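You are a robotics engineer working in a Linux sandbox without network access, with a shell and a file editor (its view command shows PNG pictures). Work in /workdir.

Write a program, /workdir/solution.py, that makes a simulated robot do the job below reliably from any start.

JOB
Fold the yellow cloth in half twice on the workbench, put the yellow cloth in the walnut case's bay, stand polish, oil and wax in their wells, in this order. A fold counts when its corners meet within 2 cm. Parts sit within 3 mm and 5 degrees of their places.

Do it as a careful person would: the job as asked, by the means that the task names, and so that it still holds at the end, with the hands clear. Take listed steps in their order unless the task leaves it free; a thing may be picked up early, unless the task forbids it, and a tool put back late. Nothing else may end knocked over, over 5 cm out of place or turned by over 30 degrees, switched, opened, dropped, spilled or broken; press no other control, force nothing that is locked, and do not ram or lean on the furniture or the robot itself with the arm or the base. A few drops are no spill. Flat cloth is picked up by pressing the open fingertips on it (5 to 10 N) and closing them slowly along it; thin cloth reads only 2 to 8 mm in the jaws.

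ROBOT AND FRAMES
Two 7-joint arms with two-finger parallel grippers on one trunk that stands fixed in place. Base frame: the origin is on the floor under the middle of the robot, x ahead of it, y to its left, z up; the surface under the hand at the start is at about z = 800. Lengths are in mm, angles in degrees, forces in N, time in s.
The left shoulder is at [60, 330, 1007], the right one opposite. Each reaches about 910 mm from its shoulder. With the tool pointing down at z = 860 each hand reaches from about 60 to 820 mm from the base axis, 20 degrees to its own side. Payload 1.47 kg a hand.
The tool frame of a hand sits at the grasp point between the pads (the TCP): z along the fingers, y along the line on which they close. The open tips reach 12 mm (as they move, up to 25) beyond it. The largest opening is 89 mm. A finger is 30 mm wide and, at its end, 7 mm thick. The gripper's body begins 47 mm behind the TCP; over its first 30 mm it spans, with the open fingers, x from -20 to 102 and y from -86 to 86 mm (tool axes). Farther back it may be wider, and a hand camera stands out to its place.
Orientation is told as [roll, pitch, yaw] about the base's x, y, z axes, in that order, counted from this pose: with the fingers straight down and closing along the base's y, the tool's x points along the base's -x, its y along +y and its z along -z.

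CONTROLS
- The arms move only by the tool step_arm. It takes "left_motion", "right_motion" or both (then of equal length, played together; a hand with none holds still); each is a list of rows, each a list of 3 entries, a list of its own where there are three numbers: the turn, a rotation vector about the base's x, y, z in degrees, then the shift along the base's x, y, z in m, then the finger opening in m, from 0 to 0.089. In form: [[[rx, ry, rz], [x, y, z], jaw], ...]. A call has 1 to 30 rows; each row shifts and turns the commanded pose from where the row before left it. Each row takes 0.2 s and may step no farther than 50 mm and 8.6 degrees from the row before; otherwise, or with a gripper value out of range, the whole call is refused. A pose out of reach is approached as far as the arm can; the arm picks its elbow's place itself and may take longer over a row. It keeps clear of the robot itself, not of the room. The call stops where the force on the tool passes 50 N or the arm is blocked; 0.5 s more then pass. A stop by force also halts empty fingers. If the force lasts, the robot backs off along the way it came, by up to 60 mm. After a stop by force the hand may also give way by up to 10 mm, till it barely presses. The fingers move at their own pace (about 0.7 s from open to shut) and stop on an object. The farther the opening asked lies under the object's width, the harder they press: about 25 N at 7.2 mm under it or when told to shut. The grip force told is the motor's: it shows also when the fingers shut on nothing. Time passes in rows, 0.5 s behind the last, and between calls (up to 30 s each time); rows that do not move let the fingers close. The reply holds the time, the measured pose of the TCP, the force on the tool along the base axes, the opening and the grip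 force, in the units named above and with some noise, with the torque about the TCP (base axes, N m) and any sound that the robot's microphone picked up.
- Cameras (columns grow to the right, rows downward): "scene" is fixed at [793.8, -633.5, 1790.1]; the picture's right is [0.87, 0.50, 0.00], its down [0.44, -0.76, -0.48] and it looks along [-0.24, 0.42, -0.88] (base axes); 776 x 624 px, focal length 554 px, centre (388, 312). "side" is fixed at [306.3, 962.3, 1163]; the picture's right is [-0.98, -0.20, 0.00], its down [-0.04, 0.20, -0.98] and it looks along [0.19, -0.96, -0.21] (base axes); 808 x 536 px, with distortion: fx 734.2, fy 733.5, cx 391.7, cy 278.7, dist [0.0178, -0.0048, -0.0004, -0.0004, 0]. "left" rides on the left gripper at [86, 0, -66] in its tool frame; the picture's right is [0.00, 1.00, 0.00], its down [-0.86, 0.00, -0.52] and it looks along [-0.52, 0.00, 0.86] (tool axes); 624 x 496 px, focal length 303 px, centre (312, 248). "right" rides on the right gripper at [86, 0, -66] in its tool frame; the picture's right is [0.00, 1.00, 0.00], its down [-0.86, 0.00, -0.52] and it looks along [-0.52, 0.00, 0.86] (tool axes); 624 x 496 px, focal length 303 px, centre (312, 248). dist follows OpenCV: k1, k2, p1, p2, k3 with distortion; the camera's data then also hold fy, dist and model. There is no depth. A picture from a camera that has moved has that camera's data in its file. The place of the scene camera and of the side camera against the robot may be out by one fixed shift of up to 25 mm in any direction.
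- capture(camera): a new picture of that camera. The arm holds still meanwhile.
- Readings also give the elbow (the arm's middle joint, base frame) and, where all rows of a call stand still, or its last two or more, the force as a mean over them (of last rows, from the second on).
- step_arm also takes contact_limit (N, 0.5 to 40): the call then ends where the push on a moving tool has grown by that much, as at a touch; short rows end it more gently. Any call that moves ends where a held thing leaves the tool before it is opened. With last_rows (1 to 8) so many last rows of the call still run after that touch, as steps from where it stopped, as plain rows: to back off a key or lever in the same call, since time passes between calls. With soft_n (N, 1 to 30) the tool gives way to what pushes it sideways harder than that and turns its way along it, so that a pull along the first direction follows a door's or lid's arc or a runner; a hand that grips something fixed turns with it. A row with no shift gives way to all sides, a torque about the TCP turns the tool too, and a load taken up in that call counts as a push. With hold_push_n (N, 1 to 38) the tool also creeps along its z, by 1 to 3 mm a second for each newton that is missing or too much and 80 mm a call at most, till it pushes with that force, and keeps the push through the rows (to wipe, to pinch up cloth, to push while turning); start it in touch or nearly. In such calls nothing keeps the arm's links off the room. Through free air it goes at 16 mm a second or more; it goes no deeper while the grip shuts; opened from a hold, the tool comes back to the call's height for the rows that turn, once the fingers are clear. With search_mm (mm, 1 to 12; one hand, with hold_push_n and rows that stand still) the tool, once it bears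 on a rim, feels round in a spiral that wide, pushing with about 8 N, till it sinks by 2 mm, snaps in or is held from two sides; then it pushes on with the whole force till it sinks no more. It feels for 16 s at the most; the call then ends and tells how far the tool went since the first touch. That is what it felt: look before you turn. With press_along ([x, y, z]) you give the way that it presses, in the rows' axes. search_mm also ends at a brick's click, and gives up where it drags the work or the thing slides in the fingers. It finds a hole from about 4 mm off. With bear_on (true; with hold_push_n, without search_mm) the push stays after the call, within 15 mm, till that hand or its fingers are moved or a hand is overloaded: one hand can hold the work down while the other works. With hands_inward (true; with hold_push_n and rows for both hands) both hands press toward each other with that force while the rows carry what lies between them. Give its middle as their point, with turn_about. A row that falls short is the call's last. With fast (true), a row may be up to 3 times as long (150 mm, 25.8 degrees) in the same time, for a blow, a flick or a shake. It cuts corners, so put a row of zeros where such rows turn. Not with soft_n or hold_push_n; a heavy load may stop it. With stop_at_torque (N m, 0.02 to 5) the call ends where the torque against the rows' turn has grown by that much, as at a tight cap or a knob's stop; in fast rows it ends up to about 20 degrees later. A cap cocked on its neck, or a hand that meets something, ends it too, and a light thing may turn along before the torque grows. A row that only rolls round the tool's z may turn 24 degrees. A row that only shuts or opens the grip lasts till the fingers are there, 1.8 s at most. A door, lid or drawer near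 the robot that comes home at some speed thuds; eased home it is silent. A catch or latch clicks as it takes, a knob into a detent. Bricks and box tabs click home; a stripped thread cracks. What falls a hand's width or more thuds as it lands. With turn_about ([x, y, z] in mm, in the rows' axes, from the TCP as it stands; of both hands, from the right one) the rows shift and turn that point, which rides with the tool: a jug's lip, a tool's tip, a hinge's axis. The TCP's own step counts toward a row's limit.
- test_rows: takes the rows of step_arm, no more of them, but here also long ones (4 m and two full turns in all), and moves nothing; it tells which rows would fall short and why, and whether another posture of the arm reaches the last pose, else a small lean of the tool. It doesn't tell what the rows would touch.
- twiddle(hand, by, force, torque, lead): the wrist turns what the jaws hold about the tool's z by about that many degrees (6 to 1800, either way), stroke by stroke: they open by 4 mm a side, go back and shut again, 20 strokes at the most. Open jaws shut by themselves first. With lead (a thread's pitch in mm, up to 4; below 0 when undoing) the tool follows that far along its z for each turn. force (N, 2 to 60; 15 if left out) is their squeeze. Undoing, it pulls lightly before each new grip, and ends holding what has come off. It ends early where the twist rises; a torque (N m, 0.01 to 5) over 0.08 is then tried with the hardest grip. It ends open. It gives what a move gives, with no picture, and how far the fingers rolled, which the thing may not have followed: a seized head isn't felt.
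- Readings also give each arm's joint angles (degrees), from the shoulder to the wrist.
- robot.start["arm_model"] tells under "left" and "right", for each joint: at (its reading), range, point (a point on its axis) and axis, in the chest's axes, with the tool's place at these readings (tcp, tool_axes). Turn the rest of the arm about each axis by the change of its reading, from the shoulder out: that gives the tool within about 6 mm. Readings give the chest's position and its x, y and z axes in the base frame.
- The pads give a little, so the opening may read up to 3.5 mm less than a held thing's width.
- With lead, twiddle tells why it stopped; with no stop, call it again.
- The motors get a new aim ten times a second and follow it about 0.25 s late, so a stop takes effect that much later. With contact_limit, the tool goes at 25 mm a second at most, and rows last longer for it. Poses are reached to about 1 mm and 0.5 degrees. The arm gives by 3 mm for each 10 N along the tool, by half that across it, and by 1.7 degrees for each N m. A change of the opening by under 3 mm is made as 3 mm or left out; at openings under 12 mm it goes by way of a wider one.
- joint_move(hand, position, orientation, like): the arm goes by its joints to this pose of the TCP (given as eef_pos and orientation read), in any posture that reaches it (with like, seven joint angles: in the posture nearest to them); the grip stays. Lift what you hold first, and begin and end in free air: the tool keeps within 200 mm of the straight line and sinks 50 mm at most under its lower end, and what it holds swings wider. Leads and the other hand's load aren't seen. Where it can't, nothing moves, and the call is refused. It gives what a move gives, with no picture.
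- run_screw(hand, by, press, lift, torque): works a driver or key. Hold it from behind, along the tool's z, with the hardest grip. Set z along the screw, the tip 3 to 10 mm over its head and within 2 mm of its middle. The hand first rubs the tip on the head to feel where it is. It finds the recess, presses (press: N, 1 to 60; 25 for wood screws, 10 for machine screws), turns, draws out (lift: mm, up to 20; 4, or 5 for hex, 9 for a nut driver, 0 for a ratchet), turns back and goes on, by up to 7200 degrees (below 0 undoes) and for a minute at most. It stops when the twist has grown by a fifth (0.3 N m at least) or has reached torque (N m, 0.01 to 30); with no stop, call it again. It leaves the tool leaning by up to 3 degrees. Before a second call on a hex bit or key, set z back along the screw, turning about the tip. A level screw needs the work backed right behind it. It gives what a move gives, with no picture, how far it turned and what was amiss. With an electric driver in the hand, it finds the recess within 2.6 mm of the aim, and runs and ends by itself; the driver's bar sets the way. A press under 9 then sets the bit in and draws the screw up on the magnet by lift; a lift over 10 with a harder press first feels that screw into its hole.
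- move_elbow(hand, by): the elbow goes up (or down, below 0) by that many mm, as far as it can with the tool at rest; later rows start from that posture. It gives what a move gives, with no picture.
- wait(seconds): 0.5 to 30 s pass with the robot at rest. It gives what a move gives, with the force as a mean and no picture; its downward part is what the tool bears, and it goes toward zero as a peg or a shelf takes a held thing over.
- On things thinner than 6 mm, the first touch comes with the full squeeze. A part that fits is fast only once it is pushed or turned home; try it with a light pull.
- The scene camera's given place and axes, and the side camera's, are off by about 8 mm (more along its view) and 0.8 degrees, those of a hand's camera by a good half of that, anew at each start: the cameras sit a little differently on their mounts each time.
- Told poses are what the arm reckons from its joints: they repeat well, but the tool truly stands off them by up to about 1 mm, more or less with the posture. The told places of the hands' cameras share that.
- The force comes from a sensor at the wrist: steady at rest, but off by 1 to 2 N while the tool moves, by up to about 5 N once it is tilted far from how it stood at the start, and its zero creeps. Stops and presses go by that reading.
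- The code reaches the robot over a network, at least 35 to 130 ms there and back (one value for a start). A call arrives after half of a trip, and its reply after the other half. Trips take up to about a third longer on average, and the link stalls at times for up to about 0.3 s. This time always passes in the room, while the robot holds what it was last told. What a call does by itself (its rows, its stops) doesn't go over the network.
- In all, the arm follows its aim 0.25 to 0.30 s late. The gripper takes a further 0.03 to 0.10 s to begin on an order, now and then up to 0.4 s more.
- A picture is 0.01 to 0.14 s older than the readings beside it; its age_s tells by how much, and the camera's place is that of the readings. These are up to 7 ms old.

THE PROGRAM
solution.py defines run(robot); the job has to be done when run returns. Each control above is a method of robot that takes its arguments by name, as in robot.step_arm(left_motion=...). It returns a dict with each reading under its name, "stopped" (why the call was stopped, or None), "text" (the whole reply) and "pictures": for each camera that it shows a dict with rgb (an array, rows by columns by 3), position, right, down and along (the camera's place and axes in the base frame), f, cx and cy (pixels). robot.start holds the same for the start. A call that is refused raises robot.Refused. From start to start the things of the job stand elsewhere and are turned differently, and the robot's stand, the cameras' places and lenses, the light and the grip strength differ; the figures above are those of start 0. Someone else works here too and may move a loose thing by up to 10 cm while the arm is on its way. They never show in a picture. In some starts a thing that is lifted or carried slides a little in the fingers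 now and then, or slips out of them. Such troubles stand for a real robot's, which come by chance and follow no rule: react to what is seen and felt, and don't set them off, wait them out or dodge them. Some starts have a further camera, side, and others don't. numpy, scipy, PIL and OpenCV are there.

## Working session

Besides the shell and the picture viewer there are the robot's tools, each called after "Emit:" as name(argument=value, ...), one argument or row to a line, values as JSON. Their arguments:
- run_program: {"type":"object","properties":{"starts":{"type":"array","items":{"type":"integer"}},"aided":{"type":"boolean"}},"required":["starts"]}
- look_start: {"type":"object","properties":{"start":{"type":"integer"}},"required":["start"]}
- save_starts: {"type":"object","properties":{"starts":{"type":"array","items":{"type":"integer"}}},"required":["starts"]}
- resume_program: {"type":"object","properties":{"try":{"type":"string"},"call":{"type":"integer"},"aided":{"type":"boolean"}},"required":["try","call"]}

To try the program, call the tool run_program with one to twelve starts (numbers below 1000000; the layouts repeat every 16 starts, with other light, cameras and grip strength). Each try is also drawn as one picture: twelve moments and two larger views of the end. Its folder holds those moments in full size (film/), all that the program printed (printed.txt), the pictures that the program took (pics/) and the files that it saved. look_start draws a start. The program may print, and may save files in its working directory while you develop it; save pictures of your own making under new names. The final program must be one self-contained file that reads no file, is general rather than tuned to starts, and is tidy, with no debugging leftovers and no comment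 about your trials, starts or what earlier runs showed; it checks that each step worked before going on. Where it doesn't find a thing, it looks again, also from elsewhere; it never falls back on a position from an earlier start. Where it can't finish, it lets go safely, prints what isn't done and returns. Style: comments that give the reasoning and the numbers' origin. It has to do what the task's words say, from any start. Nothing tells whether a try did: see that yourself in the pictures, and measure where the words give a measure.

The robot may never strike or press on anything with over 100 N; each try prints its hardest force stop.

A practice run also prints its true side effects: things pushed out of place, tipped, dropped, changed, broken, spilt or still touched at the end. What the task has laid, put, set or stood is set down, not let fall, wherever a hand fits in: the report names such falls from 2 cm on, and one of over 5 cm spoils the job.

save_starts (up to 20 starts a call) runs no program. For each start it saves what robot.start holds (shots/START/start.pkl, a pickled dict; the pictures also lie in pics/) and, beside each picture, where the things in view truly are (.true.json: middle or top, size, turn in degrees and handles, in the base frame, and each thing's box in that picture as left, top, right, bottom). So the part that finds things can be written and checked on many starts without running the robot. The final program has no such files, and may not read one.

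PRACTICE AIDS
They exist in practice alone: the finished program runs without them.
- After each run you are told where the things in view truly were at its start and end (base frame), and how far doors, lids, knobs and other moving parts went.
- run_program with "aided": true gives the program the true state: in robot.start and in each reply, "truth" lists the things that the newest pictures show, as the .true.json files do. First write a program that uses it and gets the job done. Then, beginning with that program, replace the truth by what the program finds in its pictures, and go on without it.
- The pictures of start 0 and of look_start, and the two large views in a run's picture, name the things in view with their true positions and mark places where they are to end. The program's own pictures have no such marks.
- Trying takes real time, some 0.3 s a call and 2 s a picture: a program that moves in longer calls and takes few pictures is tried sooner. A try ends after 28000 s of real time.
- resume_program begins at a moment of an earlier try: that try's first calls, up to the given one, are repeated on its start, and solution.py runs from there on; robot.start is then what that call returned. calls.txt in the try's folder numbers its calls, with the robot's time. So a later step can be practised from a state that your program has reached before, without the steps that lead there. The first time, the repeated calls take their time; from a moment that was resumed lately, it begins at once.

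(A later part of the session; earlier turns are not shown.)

```bash
cd /workdir && cat parts/f_cloth.py
```

```text
def outward_of(hand):
    return 1 if hand == "left" else -1


def span(side):
    return np.linalg.norm(side.end - side.start)


def corners_of(sides):
    """Each corner's place, and the direction in which it points."""
    return [(sides[k].start, unit(sides[k].outward + sides[k - 1].outward)) for k in range(4)]


def strain(spots):
    """By how many millimetres upright hands would have to overreach to get to these spots."""
    return sum(max(stretch(hand, at(spot, REST), DOWN) - 630, 0) for hand, spot in spots.items())


class Folder:
    """Spreads the cloth, folds it twice and draws it into the bay."""
    HELD = 0.9          # a pleat of one layer reads 1.9 mm in the jaws, empty jaws about 0

    def __init__(self, shop):
        self.shop, self.arms = shop, shop.arms
        # The cloth is worked on left of the case, as near the robot's middle as there is room.
        self.edge = shop.case[1] + CASE[0] / 2
        self.spot = vec(shop.front + 180, max(self.edge + 215, 0))
        self.place = self.spot + vec(170, 200)
        self.held, self.missed = [], []     # where the hands last let go, and where they got no hold
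        self.view = None                    # the newest picture of the cloth
        self.chance = np.random.default_rng(0)

    def outline(self, distance=480, z=BENCH + 3):
        """The cloth's whole outline, seen from above where it was last known to be."""
        looks, partial = [self.place] + [self.spot + vec(100, y) for y in (0, 300, -300)], None
        for _ in range(7):
            if not looks:
                break
            target = looks.pop(0)
            hand = "left" if target[1] > self.spot[1] + 120 else "right"
            self.view = self.shop.look(hand, at(target, z), distance)
            found, whole = cloth_outline(self.view, target, z, self.shop.front)
            if found is not None:
                self.place = rectangle(found)[0]
                if whole or partial is not None and distance > 520:
                    shot(self.view, found, z)  #D
                    return evenly(found)
                looks.insert(0, self.place)
                partial = found
            distance = 520 if distance < 520 else 540
        raise Unfinished("the cloth was not found")

    def reach_down(self, plan):
        """Moves the hands that are named, and keeps the other one out of their way."""
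        idle = {hand: [self.shop.aside(hand, self.spot[1] - 100)] for hand in HANDS if hand not in plan}
        return self.arms.travel({**plan, **idle})

    @staticmethod
    def above(hand, spot, yaw):
        """Where the TCP has to be for the fingertips to come down on a spot."""
        return spot - TIP * leaned(hand, at(spot, REST), euler(0, 0, yaw))[:2, 2]

    def pinch(self, spots, yaws, width, push=6):
        """Presses the open fingertips on the cloth and shuts them. Tells whether all hands hold it."""
        arms = self.arms
        if not self.reach_down({hand: [dict(p=at(self.above(hand, spot, yaws[hand]), 890), roll=0, pitch=0,
                                            yaw=yaws[hand], jaw=width)] for hand, spot in spots.items()}):
            self.missed += spots.values()
            return False
        # Over the case the height is not known, so there the hands feel their way down.
        feel = any(on_case(spot, self.shop.case, CASE + width + 40) for spot in spots.values())
        arms.move({hand: [dict(z=836, pace=5 if feel else 28)] for hand in spots}, **(dict(contact_limit=5) if feel else {}))
        arms.move({hand: [dict(rows=6)] for hand in spots}, hold_push_n=push)
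        arms.move({hand: [dict(jaw=0, rows=2)] for hand in spots}, hold_push_n=push)
        arms.move({hand: [dict(z=arms.position(hand)[2] + 16)] for hand in spots})
        empty = [spot for hand, spot in spots.items() if arms.width(hand) < self.HELD]
        if empty:
            self.missed += empty
            self.let_go(spots)
        return not empty

    def let_go(self, hands, jaw=36):
        self.arms.move({hand: [dict(jaw=jaw), dict(z=self.arms.aim[hand][2] + 75, pace=38)] for hand in hands})

    def take_back(self, hands):
        """After a mishap on the way, lowers the cloth onto the bench wherever it is held."""
        log('TAKEBACK')  #D
        aim = self.arms.aim
        shift = vec(self.spot[0] - np.mean([aim[hand][0] for hand in hands]), 0)
        self.arms.travel({hand: [dict(z=1150), dict(p=at(aim[hand][:2] + shift, 1150)), dict(z=REST + 24, pace=30)]
                          for hand in hands})
        self.place = self.spot

    def swing(self, middle, z):
        """Brings both hands up to z, then side by side about `middle`. They keep their distance and
        turn with the line between them. Tells whether both arrive with the cloth; if not, it is put down."""
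        left, right = (self.arms.aim[hand] for hand in HANDS)
        start, between = (left[:2] + right[:2]) / 2, left[:2] - right[:2]
        angle, half = wrap(90 - heading(between)), np.linalg.norm(between) / 2
        legs = 1 + int(abs(angle) / 15)
        arrived = self.arms.travel({hand: [dict(z=z, pace=40)] + [
            dict(p=at(start + (middle - start) * t + outward_of(hand) * half * direction(heading(between) + angle * t), z),
                 yaw=self.arms.aim[hand][5] + angle * t, pace=40) for t in np.arange(1, legs + 1) / legs]
            for hand in HANDS}, laden=True)
        if arrived and min(map(self.arms.width, HANDS)) > self.HELD:
            return True
        self.take_back(HANDS)
        self.let_go(HANDS)
        return False

    def sweep(self, hands, toward, way):
        """Takes the hands through (distance along `toward`, height of the fingertips) pairs."""
        arms = self.arms
        arrived = arms.travel({hand: [dict(rows=2)] + [dict(p=at(arms.aim[hand][:2] + toward * s, REST + h), pace=28)
                                                       for s, h in way] for hand in hands})
        if not arrived and max(arms.position(hand)[2] for hand in hands) > REST + 40:
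            self.take_back(hands)
        self.held, self.missed = [arms.aim[hand][:2].copy() for hand in hands], []

    def lay(self, hands, toward, length, run, height=8):
        """Lays down what hangs `length` long from the fingertips while the hands go `run` along
        `toward`. The hem is drawn along as it touches, so that it trails and is not tucked under."""
        self.sweep(hands, toward, ((0.6 * (run - length) + 15, length - 20), (run - 35, height + 22), (run, height)))

    def draw_on(self, hands, length, run, height=8):
        """Lowers what hangs `length` long from the fingertips in front of the bench, and draws it
        `run` far on over the edge. The edge combs out corners that are turned under."""
        high = length - 70
        self.sweep(hands, vec(1, 0), ((0, high), (high + GAP, max(0.2 * high + 12, height)), (run, height)))

    def smooth(self, corners, floor=BENCH):
        """Strokes shut fingertips out toward corners, given as {hand: (place, outward)}, and presses these flat."""
        arms, plan = self.arms, {}
        for hand, (place, outward) in corners.items():
            yaw = arms.yaw_for(hand, place, 0, period=1, prefer=180 + 90 * outward_of(hand))
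            end = self.above(hand, place - outward * 14, yaw)
            plan[hand] = [dict(p=at(end - outward * 60, 890), roll=0, pitch=0, yaw=yaw, jaw=0),
                          dict(z=floor + TIP + 9, pace=28), dict(p=at(end, floor + TIP + 7), pace=14)]
        self.reach_down(plan)
        arms.move({hand: [dict(rows=5)] for hand in corners}, hold_push_n=3)
        arms.move({hand: [dict(z=890, pace=35)] for hand in corners})

    def smooth_all(self, corners):
        """Smooths the corners, two at a time where the hands have room."""
        corners = sorted(corners, key=lambda corner: -corner[0][0])
        while corners:
            pair = sorted(corners[:2], key=lambda corner: -corner[0][1])
            if len(pair) == 2 and pair[0][0][1] - pair[1][0][1] > 230:
                self.smooth(dict(zip(HANDS, pair)))
                del corners[:2]
            else:
                corner = corners.pop(0)
                self.smooth({"left" if corner[0][1] > 120 else "right": corner})

    def doubt(self, place):
        return sum(np.linalg.norm(place - spot) < 60 for spot in self.missed)

    def trailed(self, place):
        """What hung lowest is most often a corner, and lies farthest from where the hands let go."""
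        return min([250] + [np.linalg.norm(place - p) for p in self.held]) / 250

    def hang(self, tip):
        """Hangs the cloth from one tip and lays it down at full length: its own corners then jut out."""
        doubt = self.doubt(tip.place)
        spot = tip.place + tip.inward * (27 + 12 * doubt)
        yaw = self.arms.yaw_for("left", spot, heading(tip.inward) + 90 + 70 * doubt, prefer=150)
        if self.pinch({"left": spot}, {"left": yaw}, 44):
            toward = direction(80)
            self.arms.travel({"left": [dict(z=1050), dict(p=at(self.spot - toward * 235, 1225), yaw=170)]})
            self.lay(["left"], toward, 370, 430)
            self.let_go(["left"])
            self.place = self.spot

    def shake_out(self, spots, outward, is_hem):
        """Lifts the cloth by two spots near its rim, which lies `outward` of them, and lays it down."""
        arms = self.arms
        line = 90 + wrap(heading(spots["left"] - spots["right"]) - 90)
        yaws = {hand: arms.yaw_for(hand, spots[hand], line, prefer=line + flip) for hand, flip in zip(HANDS, (180, 0))}
        log('ROUND', is_hem, int(line))  #D
        if not self.pinch(spots, yaws, 36):
            return
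        # The side that was lifted leads, so the cloth keeps its face and the tail is not turned over.
        onward = outward @ direction(line - 90) > 0
        toward, length = vec(1 if onward else -1, 0), CLOTH - 30 if is_hem else 295
        back, height = 12, 24
        start = self.shop.front + (-GAP if onward else 425)
        run = GAP + length + 15 if onward else 330
        if not self.swing(vec(start, self.spot[1]), REST + length + 25):
            return
        if not is_hem:
            slack = (390 - arms.aim["left"][1] + arms.aim["right"][1]) / 2
            arms.move({hand: [dict(p=arms.aim[hand][:3] + vec(0, outward_of(hand) * slack, 0), pace=10)]
                       for hand in HANDS}, contact_limit=3)
            arms.move({hand: [dict(p=arms.aim[hand][:3] - vec(0, outward_of(hand) * 4, 0))] for hand in HANDS})
        log('LAY', toward[0])  #D
        if onward:
            self.draw_on(HANDS, length, run, height)
        else:
            self.lay(HANDS, toward, length, run, height)
        # The tail lands on a move backward, so that it trails too. Then the fingers open while they
        # press, the reverse of a pinch, and draw the pleat and the slack flat.
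        arms.move({hand: [dict(p=at(arms.aim[hand][:2] - toward * back, 833), pace=8)] for hand in HANDS})
        arms.move({hand: [dict(rows=5)] for hand in HANDS}, hold_push_n=4)
        arms.move({hand: [dict(p=arms.aim[hand][:3] + at(toward * 20, -1.5), jaw=40, rows=5),
                          dict(p=arms.aim[hand][:3] + at(toward * (back + 32), -1.5), pace=9)] for hand in HANDS}, hold_push_n=4)
        arms.move({hand: [dict(z=900, pace=38)] for hand in HANDS})
        self.place = self.spot

    def best_tips(self, rim, found, stale):
        """The two tips most likely to be neighbouring corners of the cloth: their score, the hands'
        spots, and which way the cloth ends. The longer nothing was gained, the more chance decides."""
        pairs = [(0.0, None, None)]
        for ends in itertools.combinations(sorted(found, key=lambda tip: -tip.place[1]), 2):
            # Deep in a square tip two corners may lie on one another; a pinch there takes the upper.
            spots = {hand: tip.place + tip.inward * (33 + 10 * self.doubt(tip.place) + stale * self.chance.uniform(0, 10))
                     for hand, tip in zip(HANDS, ends)}
            between, apart = spots["left"] - spots["right"], np.linalg.norm(ends[0].place - ends[1].place)
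            # Side by side the hands need 115 mm; one behind the other, a camera points inward.
            if apart > 420 or np.linalg.norm(between) < (120 if 70 < heading(between) < 135 else 195):
                continue
            off = min(bulge(rim, *ends), bulge(rim, *ends[::-1]))
            score = (sum(tip.square + 0.5 * self.trailed(tip.place) - 0.5 * self.doubt(tip.place) for tip in ends)
                     + 0.8 * np.exp(-((apart - 280) / 35) ** 2) - min(off, 90) / 150 - strain(spots) / 60
                     + (0.2 + 0.5 * stale) * self.chance.random())
            pairs.append((score, spots, sum(spots.values()) / 2 - rim.mean(0)))
        return max(pairs, key=lambda pair: pair[0])

    def best_hem(self, sides, stale):
        """Of a nearly open cloth, the hands' spots at the side to lift it by, and that side's outward.
        A flap drops open only where it hangs lowest, so this is a whole side across from the faults."""
        options = []
        for side, across in zip(sides, sides[2:] + sides[:2]):
            along = unit(side.end - side.start)
            ends = [side.end - along * 27, side.start + along * 27]
            near = side.outward[0] < -0.7
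            spots = {hand: end - side.outward * (30 + 5 * self.doubt(end))
                     for hand, end in zip(HANDS, ends[::-1] if near else ends)}
            # A corner that stays bunched however often it hangs is taken in hand instead.
            faults = (sum(across.blunt) - sum(side.blunt)) * (1 if stale < 3 else self.chance.uniform(-1.5, 1))
            score = (-abs(span(side) - CLOTH) / 15 - side.wobble / 8 + faults / 15
                     + sum(0.7 * self.trailed(end) - self.doubt(end) for end in ends) - 0.4 * near
                     - strain(spots) / 40 + (0.2 + 0.5 * stale) * self.chance.random())
            options.append((score, spots, side.outward))
        return max(options, key=lambda option: option[0])[1:]

    def spread(self):
        """Lifts, lays and smooths the cloth until it lies flat. Gives its four sides."""
        best, stale, smoothed = 0.0, 0, False
        for attempt in range(30):
            rim = self.outline()
            sides, share = four_sides(rim), area(rim) / CLOTH ** 2
            stale = 0 if share > best + 0.03 else min(stale + (not smoothed), 3)
            best = max(best, share)
            nearly_open = sides and share > 0.7 and min(map(span, sides)) > 190 and max(side.wobble for side in sides) < 22
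            if sides: log('flat?', share, [int(span(s)) for s in sides], [int(s.wobble) for s in sides], [int(s.blunt[0]) for s in sides])  #D
            if nearly_open and share > 0.93:
                short = CLOTH - min(map(span, sides))
                blunt = max(max(side.blunt[0], side.wobble) for side in sides)
                if max(short, blunt) < (10 + attempt / 3 if smoothed else 5.5):
                    # The cardboard begins 240 mm behind the front edge; no pinch takes across its step.
                    beyond = max(sides, key=lambda side: -side.outward[1])
                    beyond = (beyond.start[0] + beyond.end[0]) / 2 - self.shop.front - 185
                    if beyond < 20:
                        return sides
                    log('TUG', beyond)  #D
                    self.tug(sides, beyond)
                    continue
                if short < 24 and blunt < 17 + 3 * stale and not smoothed:
                    log('SMOOTHING')  #D
                    self.smooth_all(corners_of(sides))
                    smoothed = True
                    continue
            smoothed = False
            if self.arms.now['time'] > V['until']: break  #D
            if nearly_open:
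                self.shake_out(*self.best_hem(sides, stale), True)
                continue
            found = tips(rim)
            score, spots, outward = self.best_tips(rim, found, stale)
            if score > (0.2 if self.held else 1.5):
                self.shake_out(spots, outward, False)
            else:
                middle = rim.mean(0)
                self.hang(max(found, key=lambda tip: tip.square + np.linalg.norm(tip.place - middle) / 200 + self.trailed(tip.place)
                              - 0.4 * self.doubt(tip.place) + self.chance.random() / 3))
        raise Unfinished("the cloth could not be spread")

    def tug(self, sides, by):
        """Presses on the two near corners and draws the flat cloth `by` mm toward the robot."""
        arms, near = self.arms, min(sides, key=lambda side: side.outward[0])
        inward = unit(near.end - near.start) * 25
        spots = dict(zip(HANDS, (near.start + inward, near.end - inward)))
        self.reach_down({hand: [dict(p=at(spot - near.outward * 25, 890), roll=0, pitch=0, jaw=0,
                                     yaw=180 + 90 * outward_of(hand)), dict(z=833, pace=28)] for hand, spot in spots.items()})
        arms.move({hand: [dict(rows=6)] for hand in HANDS}, hold_push_n=5)
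        arms.move({hand: [dict(p=arms.aim[hand][:3] - vec(by, 0, 1.5), pace=9)] for hand in HANDS}, hold_push_n=5)
        arms.move({hand: [dict(z=890, pace=35)] for hand in HANDS})
        self.place = self.place - vec(by, 0)

    def fold_once(self, sides):
        """Lifts the cloth by the middles of its left and right hem, so that both halves hang, and
        draws them onto the bench together. Tells whether that went as planned."""
        spots = {}
        for hand in HANDS:
            side = max(sides, key=lambda side: outward_of(hand) * side.outward[1])
            spots[hand] = (side.start + side.end) / 2 - side.outward * 18
        line = heading(spots["left"] - spots["right"])
        log('M1')  #D
        if not (self.pinch(spots, {"left": line + 180, "right": line}, 40)
                and self.swing(vec(self.shop.front - GAP, np.clip(self.edge + 90, 0, 40)), 985)):
            return False
        self.draw_on(HANDS, 130, GAP + 195)
        self.let_go(HANDS)
        self.place = np.mean(self.held, 0) - vec(60, 0)
        log('FOLD1')  #D
        return True

    def folded(self, times, z=BENCH + 5):
        """The cloth's sides if it lies neatly with so many folds, else None."""
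        sides = four_sides(self.outline(400 if times == 1 else 320, z))
        tell('seen%d' % times, sides)  #D
        if not sides:
            return None
        first = max(range(4), key=lambda k: sides[k].outward[0])
        sides = sides[first:] + sides[:first]
        misses = [span(side) - size for side, size in zip(sides, (CLOTH / times, CLOTH / 2) * 2)]
        if max(np.abs(misses)) > 17 or max(side.wobble for side in sides) > 10 or max(sides[2].blunt) > 11:
            log('REJECT')  #D
            if times == 2 and z < 810 and max(np.abs(misses)) < 25: return sides  #D
            return None
        return sides

    def scoop(self, hems, inward, yaws):
        """Takes all layers at their hems. A pinch would slide the upper one over the lower, so one
        fingertip pins them while the other comes in along the bare bench and pushes them up."""
        arms, width, plan = self.arms, V['W'], {}
        for hand in hems:
            # The left hand works behind the right one, and leans away to leave it room.
            axes = turn(at(inward * (25 if hand == "left" else 0) - left_of(inward) * V['lean'], 0)) @ euler(0, 0, yaws[hand])
            p = hems[hand] + inward * (width / 2 - V['out']) - 23 * axes[:2, 2]
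            plan[hand] = [dict(angles(axes, yaws[hand]), p=at(p, 890), jaw=width), dict(z=834, pace=28)]
        if not self.reach_down(plan):
            return False
        arms.move({hand: [dict(rows=9)] for hand in hems}, hold_push_n=V['push'])
        # The hand moves on by half of what the jaws close, a row ahead of them as it is slower to follow.
        arms.move({hand: [dict(p=arms.aim[hand][:3] + at(inward * min(4 * (k + 1), width / 2 - 1.5), 0),
                               jaw=max(width - 8 * k, V['shut'])) for k in range(width // 8 + 2)] for hand in hems}, hold_push_n=V['push'])
        arms.move({hand: [dict(z=850, pace=12)] for hand in hems})
        # A layer that was missed still lies on the bench, outside the right hand's outer finger.
        view = self.shop.view("right")
        outside = [at(arms.position("right")[:2] - inward * s + left_of(inward) * t, BENCH + 2)
                   for s in range(6, 50, 2) for t in range(-30, 31, 2)]
        columns, rows = view.pixels(outside).astype(int).T
        seen = np.mean(yellowness(view)[rows, columns] > 0.39)
        log('SCOOPED', V['lean'], V['push'], seen)  #D
        return seen < 0.005 and all(arms.width(hand) > self.HELD for hand in hems)

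    def unroll(self, hands, toward):
        """Lets go of scooped hems: one fingertip strokes them over, `toward` where they belong."""
        aim, plan = self.arms.aim, {}
        for hand in hands:
            z = REST + V['H'] + 5 * (hand == "left")
            plan[hand] = [dict(z=z, pace=12), dict(p=at(aim[hand][:2] + toward * 13, z), jaw=30, rows=2),
                          dict(p=at(aim[hand][:2] + toward * (V['W'] + 14), z), pace=7), dict(z=900, pace=25)]
        self.arms.move(plan)

    def fold_again(self):
        """Carries the right end of the folded cloth over onto its left end. Tells whether it got that far."""
        arms = self.arms
        for _ in range(3 + V['trials']):
            sides = self.folded(1)
            if not sides:
                V['trials'] = 0  #D
                return False
            last, first = sides[1], sides[3]
            a, b, inward = unit(first.end - first.start), unit(last.start - last.end), last.outward
            hems = {"left": first.end - a * 26, "right": first.start + a * 15}
            goals = {"left": last.start - b * 26, "right": last.end + b * 15}
            log('M2', {'v_': '%g,%g' % (V['lean'], V['push'])})  #D
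            yaw = heading(first.outward) + 90
            got = self.scoop(hems, -first.outward, {"left": 180 + yaw, "right": 360 + yaw})
            if V['trials']: V['trials'] -= 1; got = False  #D
            if got:
                break
            self.unroll(HANDS, first.outward)
        else:
            return False
        way = {hand: goals[hand] - hems[hand] - inward * (2 * (V['W'] - V['out']) + V['short']) for hand in HANDS}
        arms.move({hand: [dict(p=at(arms.aim[hand][:2] + way[hand] * (1 - np.cos(t)) / 2, REST + V['H'] + up + 78 * np.sin(t)), pace=20)
                          for t in np.radians([35, 60, 90, 120, 150, 180])] for hand, up in zip(HANDS, (5, 0))})
        self.unroll(HANDS, inward)
        self.place = (last.start + last.end) / 2 - inward * CLOTH / 4
        log('FOLD2'); self.shop.robot.capture(camera='right')  #D
        arms.move({hand: [dict(p=at(arms.aim[hand][:2] + way[hand] * 0 - inward * (V['W'] + 14 - (V['W'] - V['out']) - V['short'] + V['at']), 870), jaw=0, pace=30),
                          dict(z=838, pace=15)] for hand in HANDS})
        arms.move({hand: [dict(rows=8)] for hand in HANDS}, hold_push_n=V['press'])
        arms.move({hand: [dict(z=900, pace=30)] for hand in HANDS})
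        log('PRESSED')  #D
        return True

    def stow(self):
        """Draws the folded cloth over the case's rim into the bay, by the corner where both folds
        meet. Tells whether it lies there, still folded; if not, it is taken out again."""
        arms = self.arms
        self.shop.overview()
        case = self.shop.case
        redraw(grip=['side', 'scoop', 'scoop'], path=['S', 'straight'])  #D
        for _ in range(3):
            sides = self.folded(2)
            if not sides:
                return False
            corner, lead = corners_of(sides)[0]
            log('CARRY', V['grip'], V['path'])  #D
            if V['grip'] == 'side':
                spot, reach = corner - lead * 20, 60
                yaw = arms.yaw_for("right", spot, heading(lead), prefer=200)
                if self.pinch({"right": spot}, {"right": yaw}, 66):
                    break
            else:
                spot, reach = corner - lead * 40, 48
                yaw = heading(lead) + 270
                self.scoop({"right": corner}, -lead, {"right": yaw})
                if arms.width("right") > self.HELD:
                    break
                self.unroll(["right"], lead)
        else:
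            return False
        goal, last = placed(BAY_MIDDLE + reach, case), direction(case[2] + 45)
        yaw -= heading(lead)
        arms.move({"right": [dict(z=846, roll=0, pitch=0)]})
        if V['path'] == 'S':
            entry = goal - last * 230
            along = unit(entry - spot)
            way = [dict(p=at(spot + along * min(50, np.linalg.norm(entry - spot) / 2), 846), yaw=yaw + heading(along + last), pace=15),
                   dict(p=at(entry, 868), yaw=yaw + heading(along + last), pace=18),
                   dict(p=at(entry + last * 80, 868), yaw=yaw + heading(last), pace=18)] if (entry - spot) @ last > 30 else [
                   dict(p=at(spot + unit(goal - spot) * 30, 868), yaw=yaw + heading(last), pace=15)]
        else:
            along = unit(goal - spot)
            way = [dict(p=at(spot + along * 30, 868), pace=15), dict(p=at(spot + along * 120, 868), yaw=yaw + heading(along), pace=18)]
        arms.travel({"right": way})
        self.shop.robot.capture(camera='right')  #D
        arms.travel({"right": [dict(p=at(goal - last * 40, 868), pace=18), dict(p=at(goal, 862), yaw=yaw + heading(last), pace=10)]})
        arms.move({"right": [dict(z=CASE_FLOOR + TIP + 6, pace=5)]}, contact_limit=6)
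        if V['grip'] == 'side':
            self.let_go(["right"], 30)
        else:
            arms.move({"right": [dict(p=at(goal + last * 9, 843), jaw=22, rows=2), dict(p=at(goal + last * 16, 861), pace=7),
                                 dict(p=at(goal + last * 50, 861), pace=7), dict(z=900, pace=25)]})
        self.place = placed(BAY_MIDDLE, case)
        log('STOWED'); self.folded(2, CASE_FLOOR + 6)  #D
        self.smooth({"right": (placed(BAY_MIDDLE + 70, case), last)}, CASE_FLOOR + 5)
        self.shop.overview()
        log('SMOOTHED')  #D
        sides = self.folded(2, CASE_FLOOR + 6)
        if sides and on_case(np.array([side.start for side in sides]), self.shop.case, BAY + 6, BAY_MIDDLE).all():
            if arms.now['time'] > V['again']: return True  #D
        self.take_out()
        return False

    def take_out(self):
        """Lifts the cloth off the case by its middle and lays it on the bench."""
        for _ in range(3):
            spot = self.outline(400, CASE_FLOOR).mean(0)
            if not on_case(spot, self.shop.case, CASE + 120):
                return
            log('TAKEOUT')  #D
            if self.pinch({"right": spot}, {"right": 180}, 60):
                start = vec(self.spot[0] - 40, self.spot[1] - 150)
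                self.arms.travel({"right": [dict(z=1150, pace=30), dict(p=at(start, 1150))]})
                self.lay(["right"], vec(0, 1), 250, 280)
                self.let_go(["right"])
                self.place = self.spot

    def fold_and_stow(self):
        for _ in range(7):
            if self.fold_once(self.spread()) and self.fold_again() and self.stow():
                return
        raise Unfinished("the cloth does not lie folded in the bay")
```

```bash
cd /workdir && cat parts/a_core.py parts/dev.py parts/dev2.py xcommon.py x3.py
```

```text
import itertools
import re
from collections import namedtuple

import cv2
import numpy as np
from scipy.ndimage import gaussian_filter1d, minimum_filter1d
from scipy.optimize import least_squares
from scipy.spatial.transform import Rotation

HANDS = ("left", "right")
SHOULDER = {"left": np.array([60.0, 330.0, 1007.0]), "right": np.array([60.0, -330.0, 1007.0])}
DOWN = np.diag([-1.0, 1.0, -1.0])   # tool axes at roll = pitch = yaw = 0
UP = np.array([0.0, 0.0, 1.0])
CAMERA = np.array([86.0, 0.0, -66.0])
OPEN = 89.0
TIP = 25.0          # the nearly shut fingertips lie this far beyond the TCP
BENCH, CARDBOARD = 800.0, 804.0
REST = BENCH + TIP  # the TCP's height when the fingertips touch the bench
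CLOTH = 289.0
GAP = 30.0          # the hanging cloth, some 30 mm thick, is lowered this far in front of the bench
# The case's own frame: first along its length toward the wells, then away from the robot.
CASE, BAY, BAY_MIDDLE = np.array([284.0, 200.0]), np.array([190.0, 184.0]), np.array([-40.0, 0.0])
CASE_TOP, CASE_FLOOR = 832.0, 812.0
# Heights count from a part's foot: `shoulder` is where its colour shows from above, `grip` where the
# TCP takes it so that the fingertips end above the case and the gripper's body above the other parts.
Part = namedtuple("Part", "name width height cap shoulder grip well seat colour")
PARTS = (Part("polish", 35.0, 100.0, 19.3, 74.0, 62.0, 37.4, (99.3, 67.7), (-0.2, 0.37, 1.0)),
         Part("oil", 27.0, 85.0, 19.3, 60.0, 64.0, 29.4, (99.3, 9.7), (-1.0, -0.55, -0.35)),
         Part("wax", 48.0, 37.0, 47.3, 37.0, 45.0, 50.5, (99.3, -60.3), (-0.2, -0.14, -0.45)))


def vec(*values):
    return np.array(values, float)


def unit(v):
    return v / max(np.linalg.norm(v), 1e-9)


def at(xy, z):
    return vec(xy[0], xy[1], z)


def heading(v):
    return float(np.degrees(np.arctan2(v[1], v[0])))


def direction(degrees):
    return vec(np.cos(np.radians(degrees)), np.sin(np.radians(degrees)))


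def left_of(v):
    return vec(-v[1], v[0])


def wrap(degrees, period=360.0):
    return (degrees + period / 2) % period - period / 2


def euler(roll, pitch, yaw):
    return Rotation.from_euler("xyz", [roll, pitch, yaw], degrees=True).as_matrix() @ DOWN


def angles(axes, yaw):
    """Roll, pitch and yaw of the tool's axes, the yaw being counted near the given one."""
    roll, pitch, turned = Rotation.from_matrix(axes @ DOWN).as_euler("xyz", degrees=True)
    return dict(roll=roll, pitch=pitch, yaw=yaw + wrap(turned - yaw))


def turn(rotvec):
    return Rotation.from_rotvec(rotvec, degrees=True).as_matrix()


def turn_between(a, b):
    return Rotation.from_matrix(b @ a.T).as_rotvec(degrees=True)


def stretch(hand, p, axes):
    """Distance from the shoulder to the wrist. By the arm model the wrist lies 247 mm behind
    the TCP and 76 mm beside the tool's axis, and at most 649 mm from the shoulder."""
    back = p - 247 * axes[:, 2] - SHOULDER[hand]
    along = back @ axes[:, 2]
    return np.hypot(along, np.linalg.norm(back - along * axes[:, 2]) - 76)


def leaned(hand, p, axes):
    """The tool's axes, leaned just enough to keep the wrist in easy reach: no farther than 630 mm
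    from the shoulder, and no nearer than 165, as the elbow is fully bent at about 150."""
    out = unit((p - SHOULDER[hand])[:2])
    wanted = np.clip(stretch(hand, p, axes), 165, 630)
    sense = np.sign(stretch(hand, p, axes) - wanted)
    hinge = vec(out[1], -out[0], 0) * sense
    low, high = 0.0, 70.0
    for _ in range(10 if sense else 0):
        middle = (low + high) / 2
        if sense * (stretch(hand, p, turn(hinge * middle) @ axes) - wanted) > 0:
            low = middle
        else:
            high = middle
    return turn(hinge * high) @ axes


def azimuth(hand, p):
    return heading(np.asarray(p)[:2] - SHOULDER[hand][:2])


class Arms:
    """Moves the two hands through way points and keeps the newest readings.

    A hand's aim is the array x, y, z, roll, pitch, yaw, jaw. The yaw is not wrapped: the last
    joint's stop lies where the yaw equals the hand's azimuth from its shoulder, so yaws are kept
    between that and a full turn more, and a move never winds through the stop."""
    FIELDS = {"roll": 3, "pitch": 4, "yaw": 5, "jaw": 6}

    def __init__(self, robot):
        self.robot, self.now = robot, robot.start
        self.aim, self.sent, self.left_over = {}, {}, {}
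        for hand in HANDS:
            p, (roll, pitch, yaw) = self.position(hand), self.now[hand + "_orientation"]
            joint = self.now[hand + "_joint angles"][6] * (1 if hand == "left" else -1)
            guess = azimuth(hand, p) + 180 + joint
            jaw = 0.0 if self.width(hand) < 12 else min(OPEN, self.width(hand))
            self.aim[hand] = vec(*p, roll, pitch, guess + wrap(yaw - guess), jaw)
            self.sent[hand] = (p, self.axes(hand))

    def position(self, hand):
        return vec(*self.now[hand + "_eef_pos"])

    def axes(self, hand):
        return euler(*self.now[hand + "_orientation"])

    def force(self, hand):
        return vec(*self.now[hand + "_force"])

    def width(self, hand):
        return self.now[hand + "_gripper_width"]

    def way(self, hand, points):
        aims = [self.aim[hand].copy()]
        for point in points:
            aim = aims[-1].copy()
            if "p" in point:
                aim[:3] = point["p"]
            if "z" in point:
                aim[2] = point["z"]
            for name, index in self.FIELDS.items():
                aim[index] = point.get(name, aim[index])
            aims.append(aim)
        return aims

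    @staticmethod
    def pose(hand, aim):
        return aim[:3].copy(), leaned(hand, aim[:3], euler(*aim[3:6]))

    def leg(self, hand, start, a, b, count):
        """Poses and openings of `count` even rows from aim a to aim b; the hand is at `start`."""
        first = self.pose(hand, a)
        shift, twist = start[0] - first[0], turn_between(first[1], start[1])
        steps = []
        for t in np.arange(1, count + 1) / count:
            aim = a + (b - a) * t
            p, axes = self.pose(hand, aim)
            steps.append((p + shift * (1 - t), turn(twist * (1 - t)) @ axes, aim))
        return steps

    @staticmethod
    def rows(start, steps):
        rows, (p, axes) = [], start
        for q, new, aim in steps:
            rows.append([turn_between(axes, new).tolist(), ((q - p) / 1000).tolist(),
                         float(np.clip(aim[6], 0, OPEN)) / 1000])
            p, axes = q, new
        return rows

    def move(self, plan, pace=48.0, spin=8.4, **options):
        """plan: {hand: [way point, ...]}, the hands' way points being reached together. A way
        point names what changes (p, z, roll, pitch, yaw, jaw) and may set its own pace (mm a row)
        or least number of rows. Returns why the move stopped, or None. `left_over` then holds the
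        way points that were not reached."""
        legs = max(len(points) for points in plan.values())
        plan = {hand: list(points) + [{}] * (legs - len(points)) for hand, points in plan.items()}
        aims = {hand: self.way(hand, points) for hand, points in plan.items()}
        steps, ends = {hand: [] for hand in plan}, []
        for k in range(legs):
            count = max(points[k].get("rows", 1) for points in plan.values())
            longest = min(points[k].get("pace", pace) for points in plan.values())
            starts = {hand: steps[hand][-1][:2] if k else self.sent[hand] for hand in plan}
            while True:
                new = {hand: self.leg(hand, starts[hand], aims[hand][k], aims[hand][k + 1], count)
                       for hand in plan}
                excess = max(max(np.linalg.norm(row[0]) / spin, 1000 * np.linalg.norm(row[1]) / longest)
                             for hand in plan for row in self.rows(starts[hand], new[hand]))
                if excess <= 1.0001:
                    break
                count = max(count + 1, int(count * excess))
            for hand in plan:
                steps[hand] += new[hand]
            ends.append(count + (ends[-1] if ends else 0))
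        rows = {hand: self.rows(self.sent[hand], steps[hand]) for hand in plan}
        stopped, done = None, ends[-1]
        for first in range(0, ends[-1], 30):
            self.now = self.robot.step_arm(
                **{hand + "_motion": rows[hand][first:first + 30] for hand in plan}, **options)
            stopped = self.now["stopped"]
            if stopped:
                row = re.search(r"row (\d+)", stopped)
                done = min(first + int(row.group(1)), ends[-1]) if row else first + 1
                break
        reached = int(np.searchsorted(ends, done))
        self.left_over = {hand: [dict(point, p=aim[:3], **{name: aim[i] for name, i in self.FIELDS.items()})
                                 for point, aim in zip(plan[hand][reached:], aims[hand][reached + 1:])]
                          for hand in plan}
        for hand in plan:
            *self.sent[hand], self.aim[hand] = steps[hand][done - 1]
            # After a stop, or short of a pose, the robot counts on from where the tool is. Under
            # load the tool stands off its order by up to 0.3 mm for each newton.
            slack = 2.0 + 0.5 * np.linalg.norm(self.force(hand))
            astray = np.linalg.norm(self.position(hand) - self.sent[hand][0]) > slack
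            askew = np.linalg.norm(turn_between(self.axes(hand), self.sent[hand][1])) > slack * 0.6
            if "hold_push_n" in options and not stopped:
                self.aim[hand][2] = self.sent[hand][0][2] = self.position(hand)[2] - 0.6 * options["hold_push_n"]
            elif stopped or astray or askew:
                self.sent[hand] = (self.position(hand), self.axes(hand))
                self.aim[hand][:3] = self.position(hand)
        return stopped

    def raise_elbows(self):
        """An elbow creeps out sideways as its hand circles near the shoulder, and would sink onto
        things on the bench. Upright it stands about 290 mm above the shoulder."""
        for hand in HANDS:
            elbow = vec(*self.now[hand + "_elbow"]) - SHOULDER[hand]
            if elbow[2] < 215 and abs(elbow[:2] @ direction(azimuth(hand, self.position(hand)) + 90)) > 140:
                log('ELBOW', hand, elbow)  #D
                self.now = self.robot.move_elbow(hand=hand, by=float(min(290 - elbow[2], 150)))
                log('ELBOW now', vec(*self.now[hand + "_elbow"]) - SHOULDER[hand])  #D

    def travel(self, plan, laden=False):
        """A move through free air that goes on where a hand falls short or, unless it is to
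        arrive `laden`, loses its load. Tells whether the hands arrived."""
        self.raise_elbows()
        goals = {hand: self.pose(hand, self.way(hand, points)[-1]) for hand, points in plan.items()}
        for _ in range(4):
            stopped = self.move(plan)
            if stopped and (laden or "left the tool" not in stopped):
                return False
            if not stopped and all(np.linalg.norm(self.position(hand) - p) < 3.5
                                   and np.linalg.norm(turn_between(self.axes(hand), axes)) < 2.5
                                   for hand, (p, axes) in goals.items()):
                return True
            plan = self.left_over
        return False

    def yaw_for(self, hand, p, yaw, period=180.0, prefer=None):
        """Of the yaws that equal `yaw` up to `period`, the one nearest to `prefer` (the present
        one if not given) among those at least 20 degrees off the last joint's stop."""
        middle = azimuth(hand, p) + 180
        prefer = self.aim[hand][5] if prefer is None else prefer
        options = middle + wrap(yaw - middle, period) + period * np.arange(-360 // period, 360 // period + 1)
        return float(min(options, key=lambda y: (max(abs(y - middle), 160), abs(y - prefer))))


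class View:
    """A picture with its camera; maps between pixels and points of the base frame."""

    def __init__(self, picture, correction=None):
        self.picture, self.rgb = picture, np.ascontiguousarray(picture["rgb"])
        self.origin = np.array(picture["position"], float)
        self.axes = np.array([picture[k] for k in ("right", "down", "along")], float).T
        self.matrix = np.array([[picture["f"], 0, picture["cx"]],
                                [0, picture.get("fy", picture["f"]), picture["cy"]], [0, 0, 1]], float)
        self.dist = np.array(picture.get("dist", np.zeros(5)), float)
        if correction is not None:
            self.origin = self.origin + self.axes @ correction[:3]
            self.axes = self.axes @ turn(correction[3:6])

    def pixels(self, points):
        local = (np.asarray(points, float) - self.origin) @ self.axes
        depth = np.maximum(local[..., 2], 1e-3)
        x, y = local[..., 0] / depth, local[..., 1] / depth
        k1, k2, p1, p2, k3 = self.dist
        r2 = np.minimum(x * x + y * y, 4.0)
        gain = 1 + r2 * (k1 + r2 * (k2 + r2 * k3))
        x, y = (x * gain + 2 * p1 * x * y + p2 * (r2 + 2 * x * x),
                y * gain + p1 * (r2 + 2 * y * y) + 2 * p2 * x * y)
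        return np.stack([x, y], -1) * np.diag(self.matrix)[:2] + self.matrix[:2, 2]

    def rays(self, pixels):
        flat = cv2.undistortPoints(np.asarray(pixels, float).reshape(-1, 1, 2), self.matrix, self.dist)
        return np.c_[flat[:, 0], np.ones(len(flat))] @ self.axes.T

    def hidden(self):
        """The pixels that a hand's own open fingers and body cover: what is dark and joined to
        the picture's lower rim, and the lowest rows."""
        rows = len(self.rgb)
        dark = (cv2.GaussianBlur(self.rgb, (0, 0), 1.5).max(2) < 0.42 * np.percentile(self.rgb.max(2), 80))
        dark[:rows // 2] = False
        dark[int(0.88 * rows):] = True
        _, labels = cv2.connectedComponents(dark.astype(np.uint8))
        return cv2.dilate((labels == labels[-1, 0]).astype(np.uint8), np.ones((5, 5))) > 0

    def clear(self):
        """1 where the picture shows the room, away from its rim and the hand; else 0."""
        return cv2.erode((~self.hidden()).astype(np.float32), np.ones((7, 7)), borderValue=0)

    def on_plane(self, pixels, z):
        rays = self.rays(pixels)
        return self.origin[:2] + rays[:, :2] * ((z - self.origin[2]) / rays[:, 2])[:, None]


class Grid:
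    """A map of a level rectangle, seen from above with x up and y to the left."""

    def __init__(self, centre, half, step=1.0):
        half = np.broadcast_to(half, 2)
        self.top, self.step = np.asarray(centre, float)[:2] + half, step
        self.shape = tuple((2 * half / step).astype(int) + 1)

    def places(self, cells):
        """Base x, y of (column, row) cells."""
        return self.top - np.asarray(cells, float)[..., ::-1] * self.step

    def cells(self, places):
        return ((self.top - np.asarray(places, float)[..., :2]) / self.step)[..., ::-1]

    def all_places(self):
        return self.places(np.stack(np.meshgrid(np.arange(self.shape[1]), np.arange(self.shape[0])), -1))

    def draw(self, view, z, image=None):
        """The view's picture, or an image of its size, as it falls on the plane at height z."""
        places = self.all_places()
        pixels = view.pixels(np.dstack([places, np.full(self.shape, z)])).astype(np.float32)
        return cv2.remap(view.rgb if image is None else image, pixels[..., 0], pixels[..., 1], cv2.INTER_LINEAR)


import time as _time
_LOG=open('log.txt','w')
def log(*a):
    print(*[np.round(x,1).tolist() if isinstance(x,np.ndarray) else (round(float(x),2) if isinstance(x,(float,np.floating)) else x) for x in a],file=_LOG,flush=True)
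class Spy:
    def __init__(s,r):
        s.r=r; s.start=r.start; s.Refused=r.Refused; s.T={}; s.n=0; s.note(r.start)
    def note(s,r):
        for x in r.get('truth',[]) or []: s.T[x['name']]=x
    def corners(s): return np.array(s.T['yellow cloth']['own_corners'])
    def __getattr__(s,name):
        f=getattr(s.r,name)
        def call(**kw):
            t=_time.time(); l=f(**kw); s.n+=1; s.note(l)
            if name=='capture':
                c=[x for x in l.get('truth',[]) or [] if x['name']=='yellow cloth']
                log('#%d cap'%s.n,kw['camera'],*([np.array(c[0]['own_corners']).astype(int).tolist(),c[0]['lies_open'],c[0]['top_z']] if c else []))
            elif 'time' in l:
                hs=[h for h in HANDS if h+'_motion' in kw or kw.get('hand')==h] or HANDS
                extra=[x[:150] for x in l['text'].split('\n') if not x.startswith(('left','right','time','chest','stopped'))]
                log('#%d t=%.1f(%.0fs)'%(s.n,l['time'],_time.time()-t),*['%s%s %s F%s w%.1f g%.0f|'%(h[0],l[h+'_eef_pos'],[int(round(v)) for v in l[h+'_orientation']],l[h+'_force'],l[h+'_gripper_width'],l[h+'_grasp_force']) for h in hs],(l['stopped'] or '')[:90],*extra)
            return l
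        return call
_SHOTS=[0]; SPY=[None]
def shot(view,found,z=803):
    G=Grid(rectangle(found)[0],215); im=G.draw(view,z)[:,:,::-1].copy()
    try:
        C=SPY[0].corners()
        for i,q in enumerate(C): cv2.putText(im,str(i),tuple(G.cells(q).astype(int)+[3,-3]),0,0.6,(255,0,0),2); cv2.circle(im,tuple(G.cells(q).astype(int)),2,(255,0,0),-1)
        log('  dist',*['%d%d:%d'%(i,j,np.linalg.norm(C[i]-C[j])) for i in range(4) for j in range(i) if np.linalg.norm(C[i]-C[j])<110])
    except KeyError: pass
    cv2.putText(im,'#%d'%SPY[0].n,(5,425),0,0.7,(255,255,255),2)
    cv2.imwrite('L%02d.png'%_SHOTS[0],im); _SHOTS[0]+=1
def variants(robot,**options):
    import zlib
    rng=np.random.default_rng(zlib.crc32(robot.start['pictures']['scene']['rgb'].tobytes()))
    _RNG[0]=rng; V.update({k:v[rng.integers(len(v))] for k,v in options.items()}); log("V",V)
V={}

def redraw(**options):
    V.update({k:v[_RNG[0].integers(len(v))] for k,v in options.items()})
_RNG=[None]
def tell(tag,sides):
    if sides:
        k=max(range(4),key=lambda k:sides[k].outward[0]); sides=sides[k:]+sides[:k]
        log(tag,[int(span(s)) for s in sides],[int(s.wobble) for s in sides],[int(s.blunt[0]) for s in sides],int(heading(sides[0].outward)))
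def resume(robot,mount,case,front):
    robot=SPY[0]=Spy(robot); _RNG[0]=np.random.default_rng()
    shop=Shop(robot); shop.mounts['right']=vec(*mount); shop.case=vec(*case); shop.front=front
    return robot,shop,Folder(shop)
S137=([0.8, 1.3, 1.0, 0.2, -0.1, -0.3],[657.9, -361.6, -91.7, 1.0],302.0)
def peek(robot,cam,tag):
    r=robot.capture(camera=cam); cv2.imwrite('P%02d_%s.png'%(robot.n,tag),r['pictures'][cam]['rgb'][:,:,::-1])

def run(robot):
    robot=SPY[0]=Spy(robot)
    variants(robot,until=[560],again=[330],W=[48],out=[8],trials=[0,3,4])
    shop=Shop(robot); shop.survey(); f=Folder(shop)
    try:
        f.fold_and_stow()
        Stower(shop).stand_all(); log('DONE')
    except Exception as e:
        import traceback; log('unfinished',traceback.format_exc())
```

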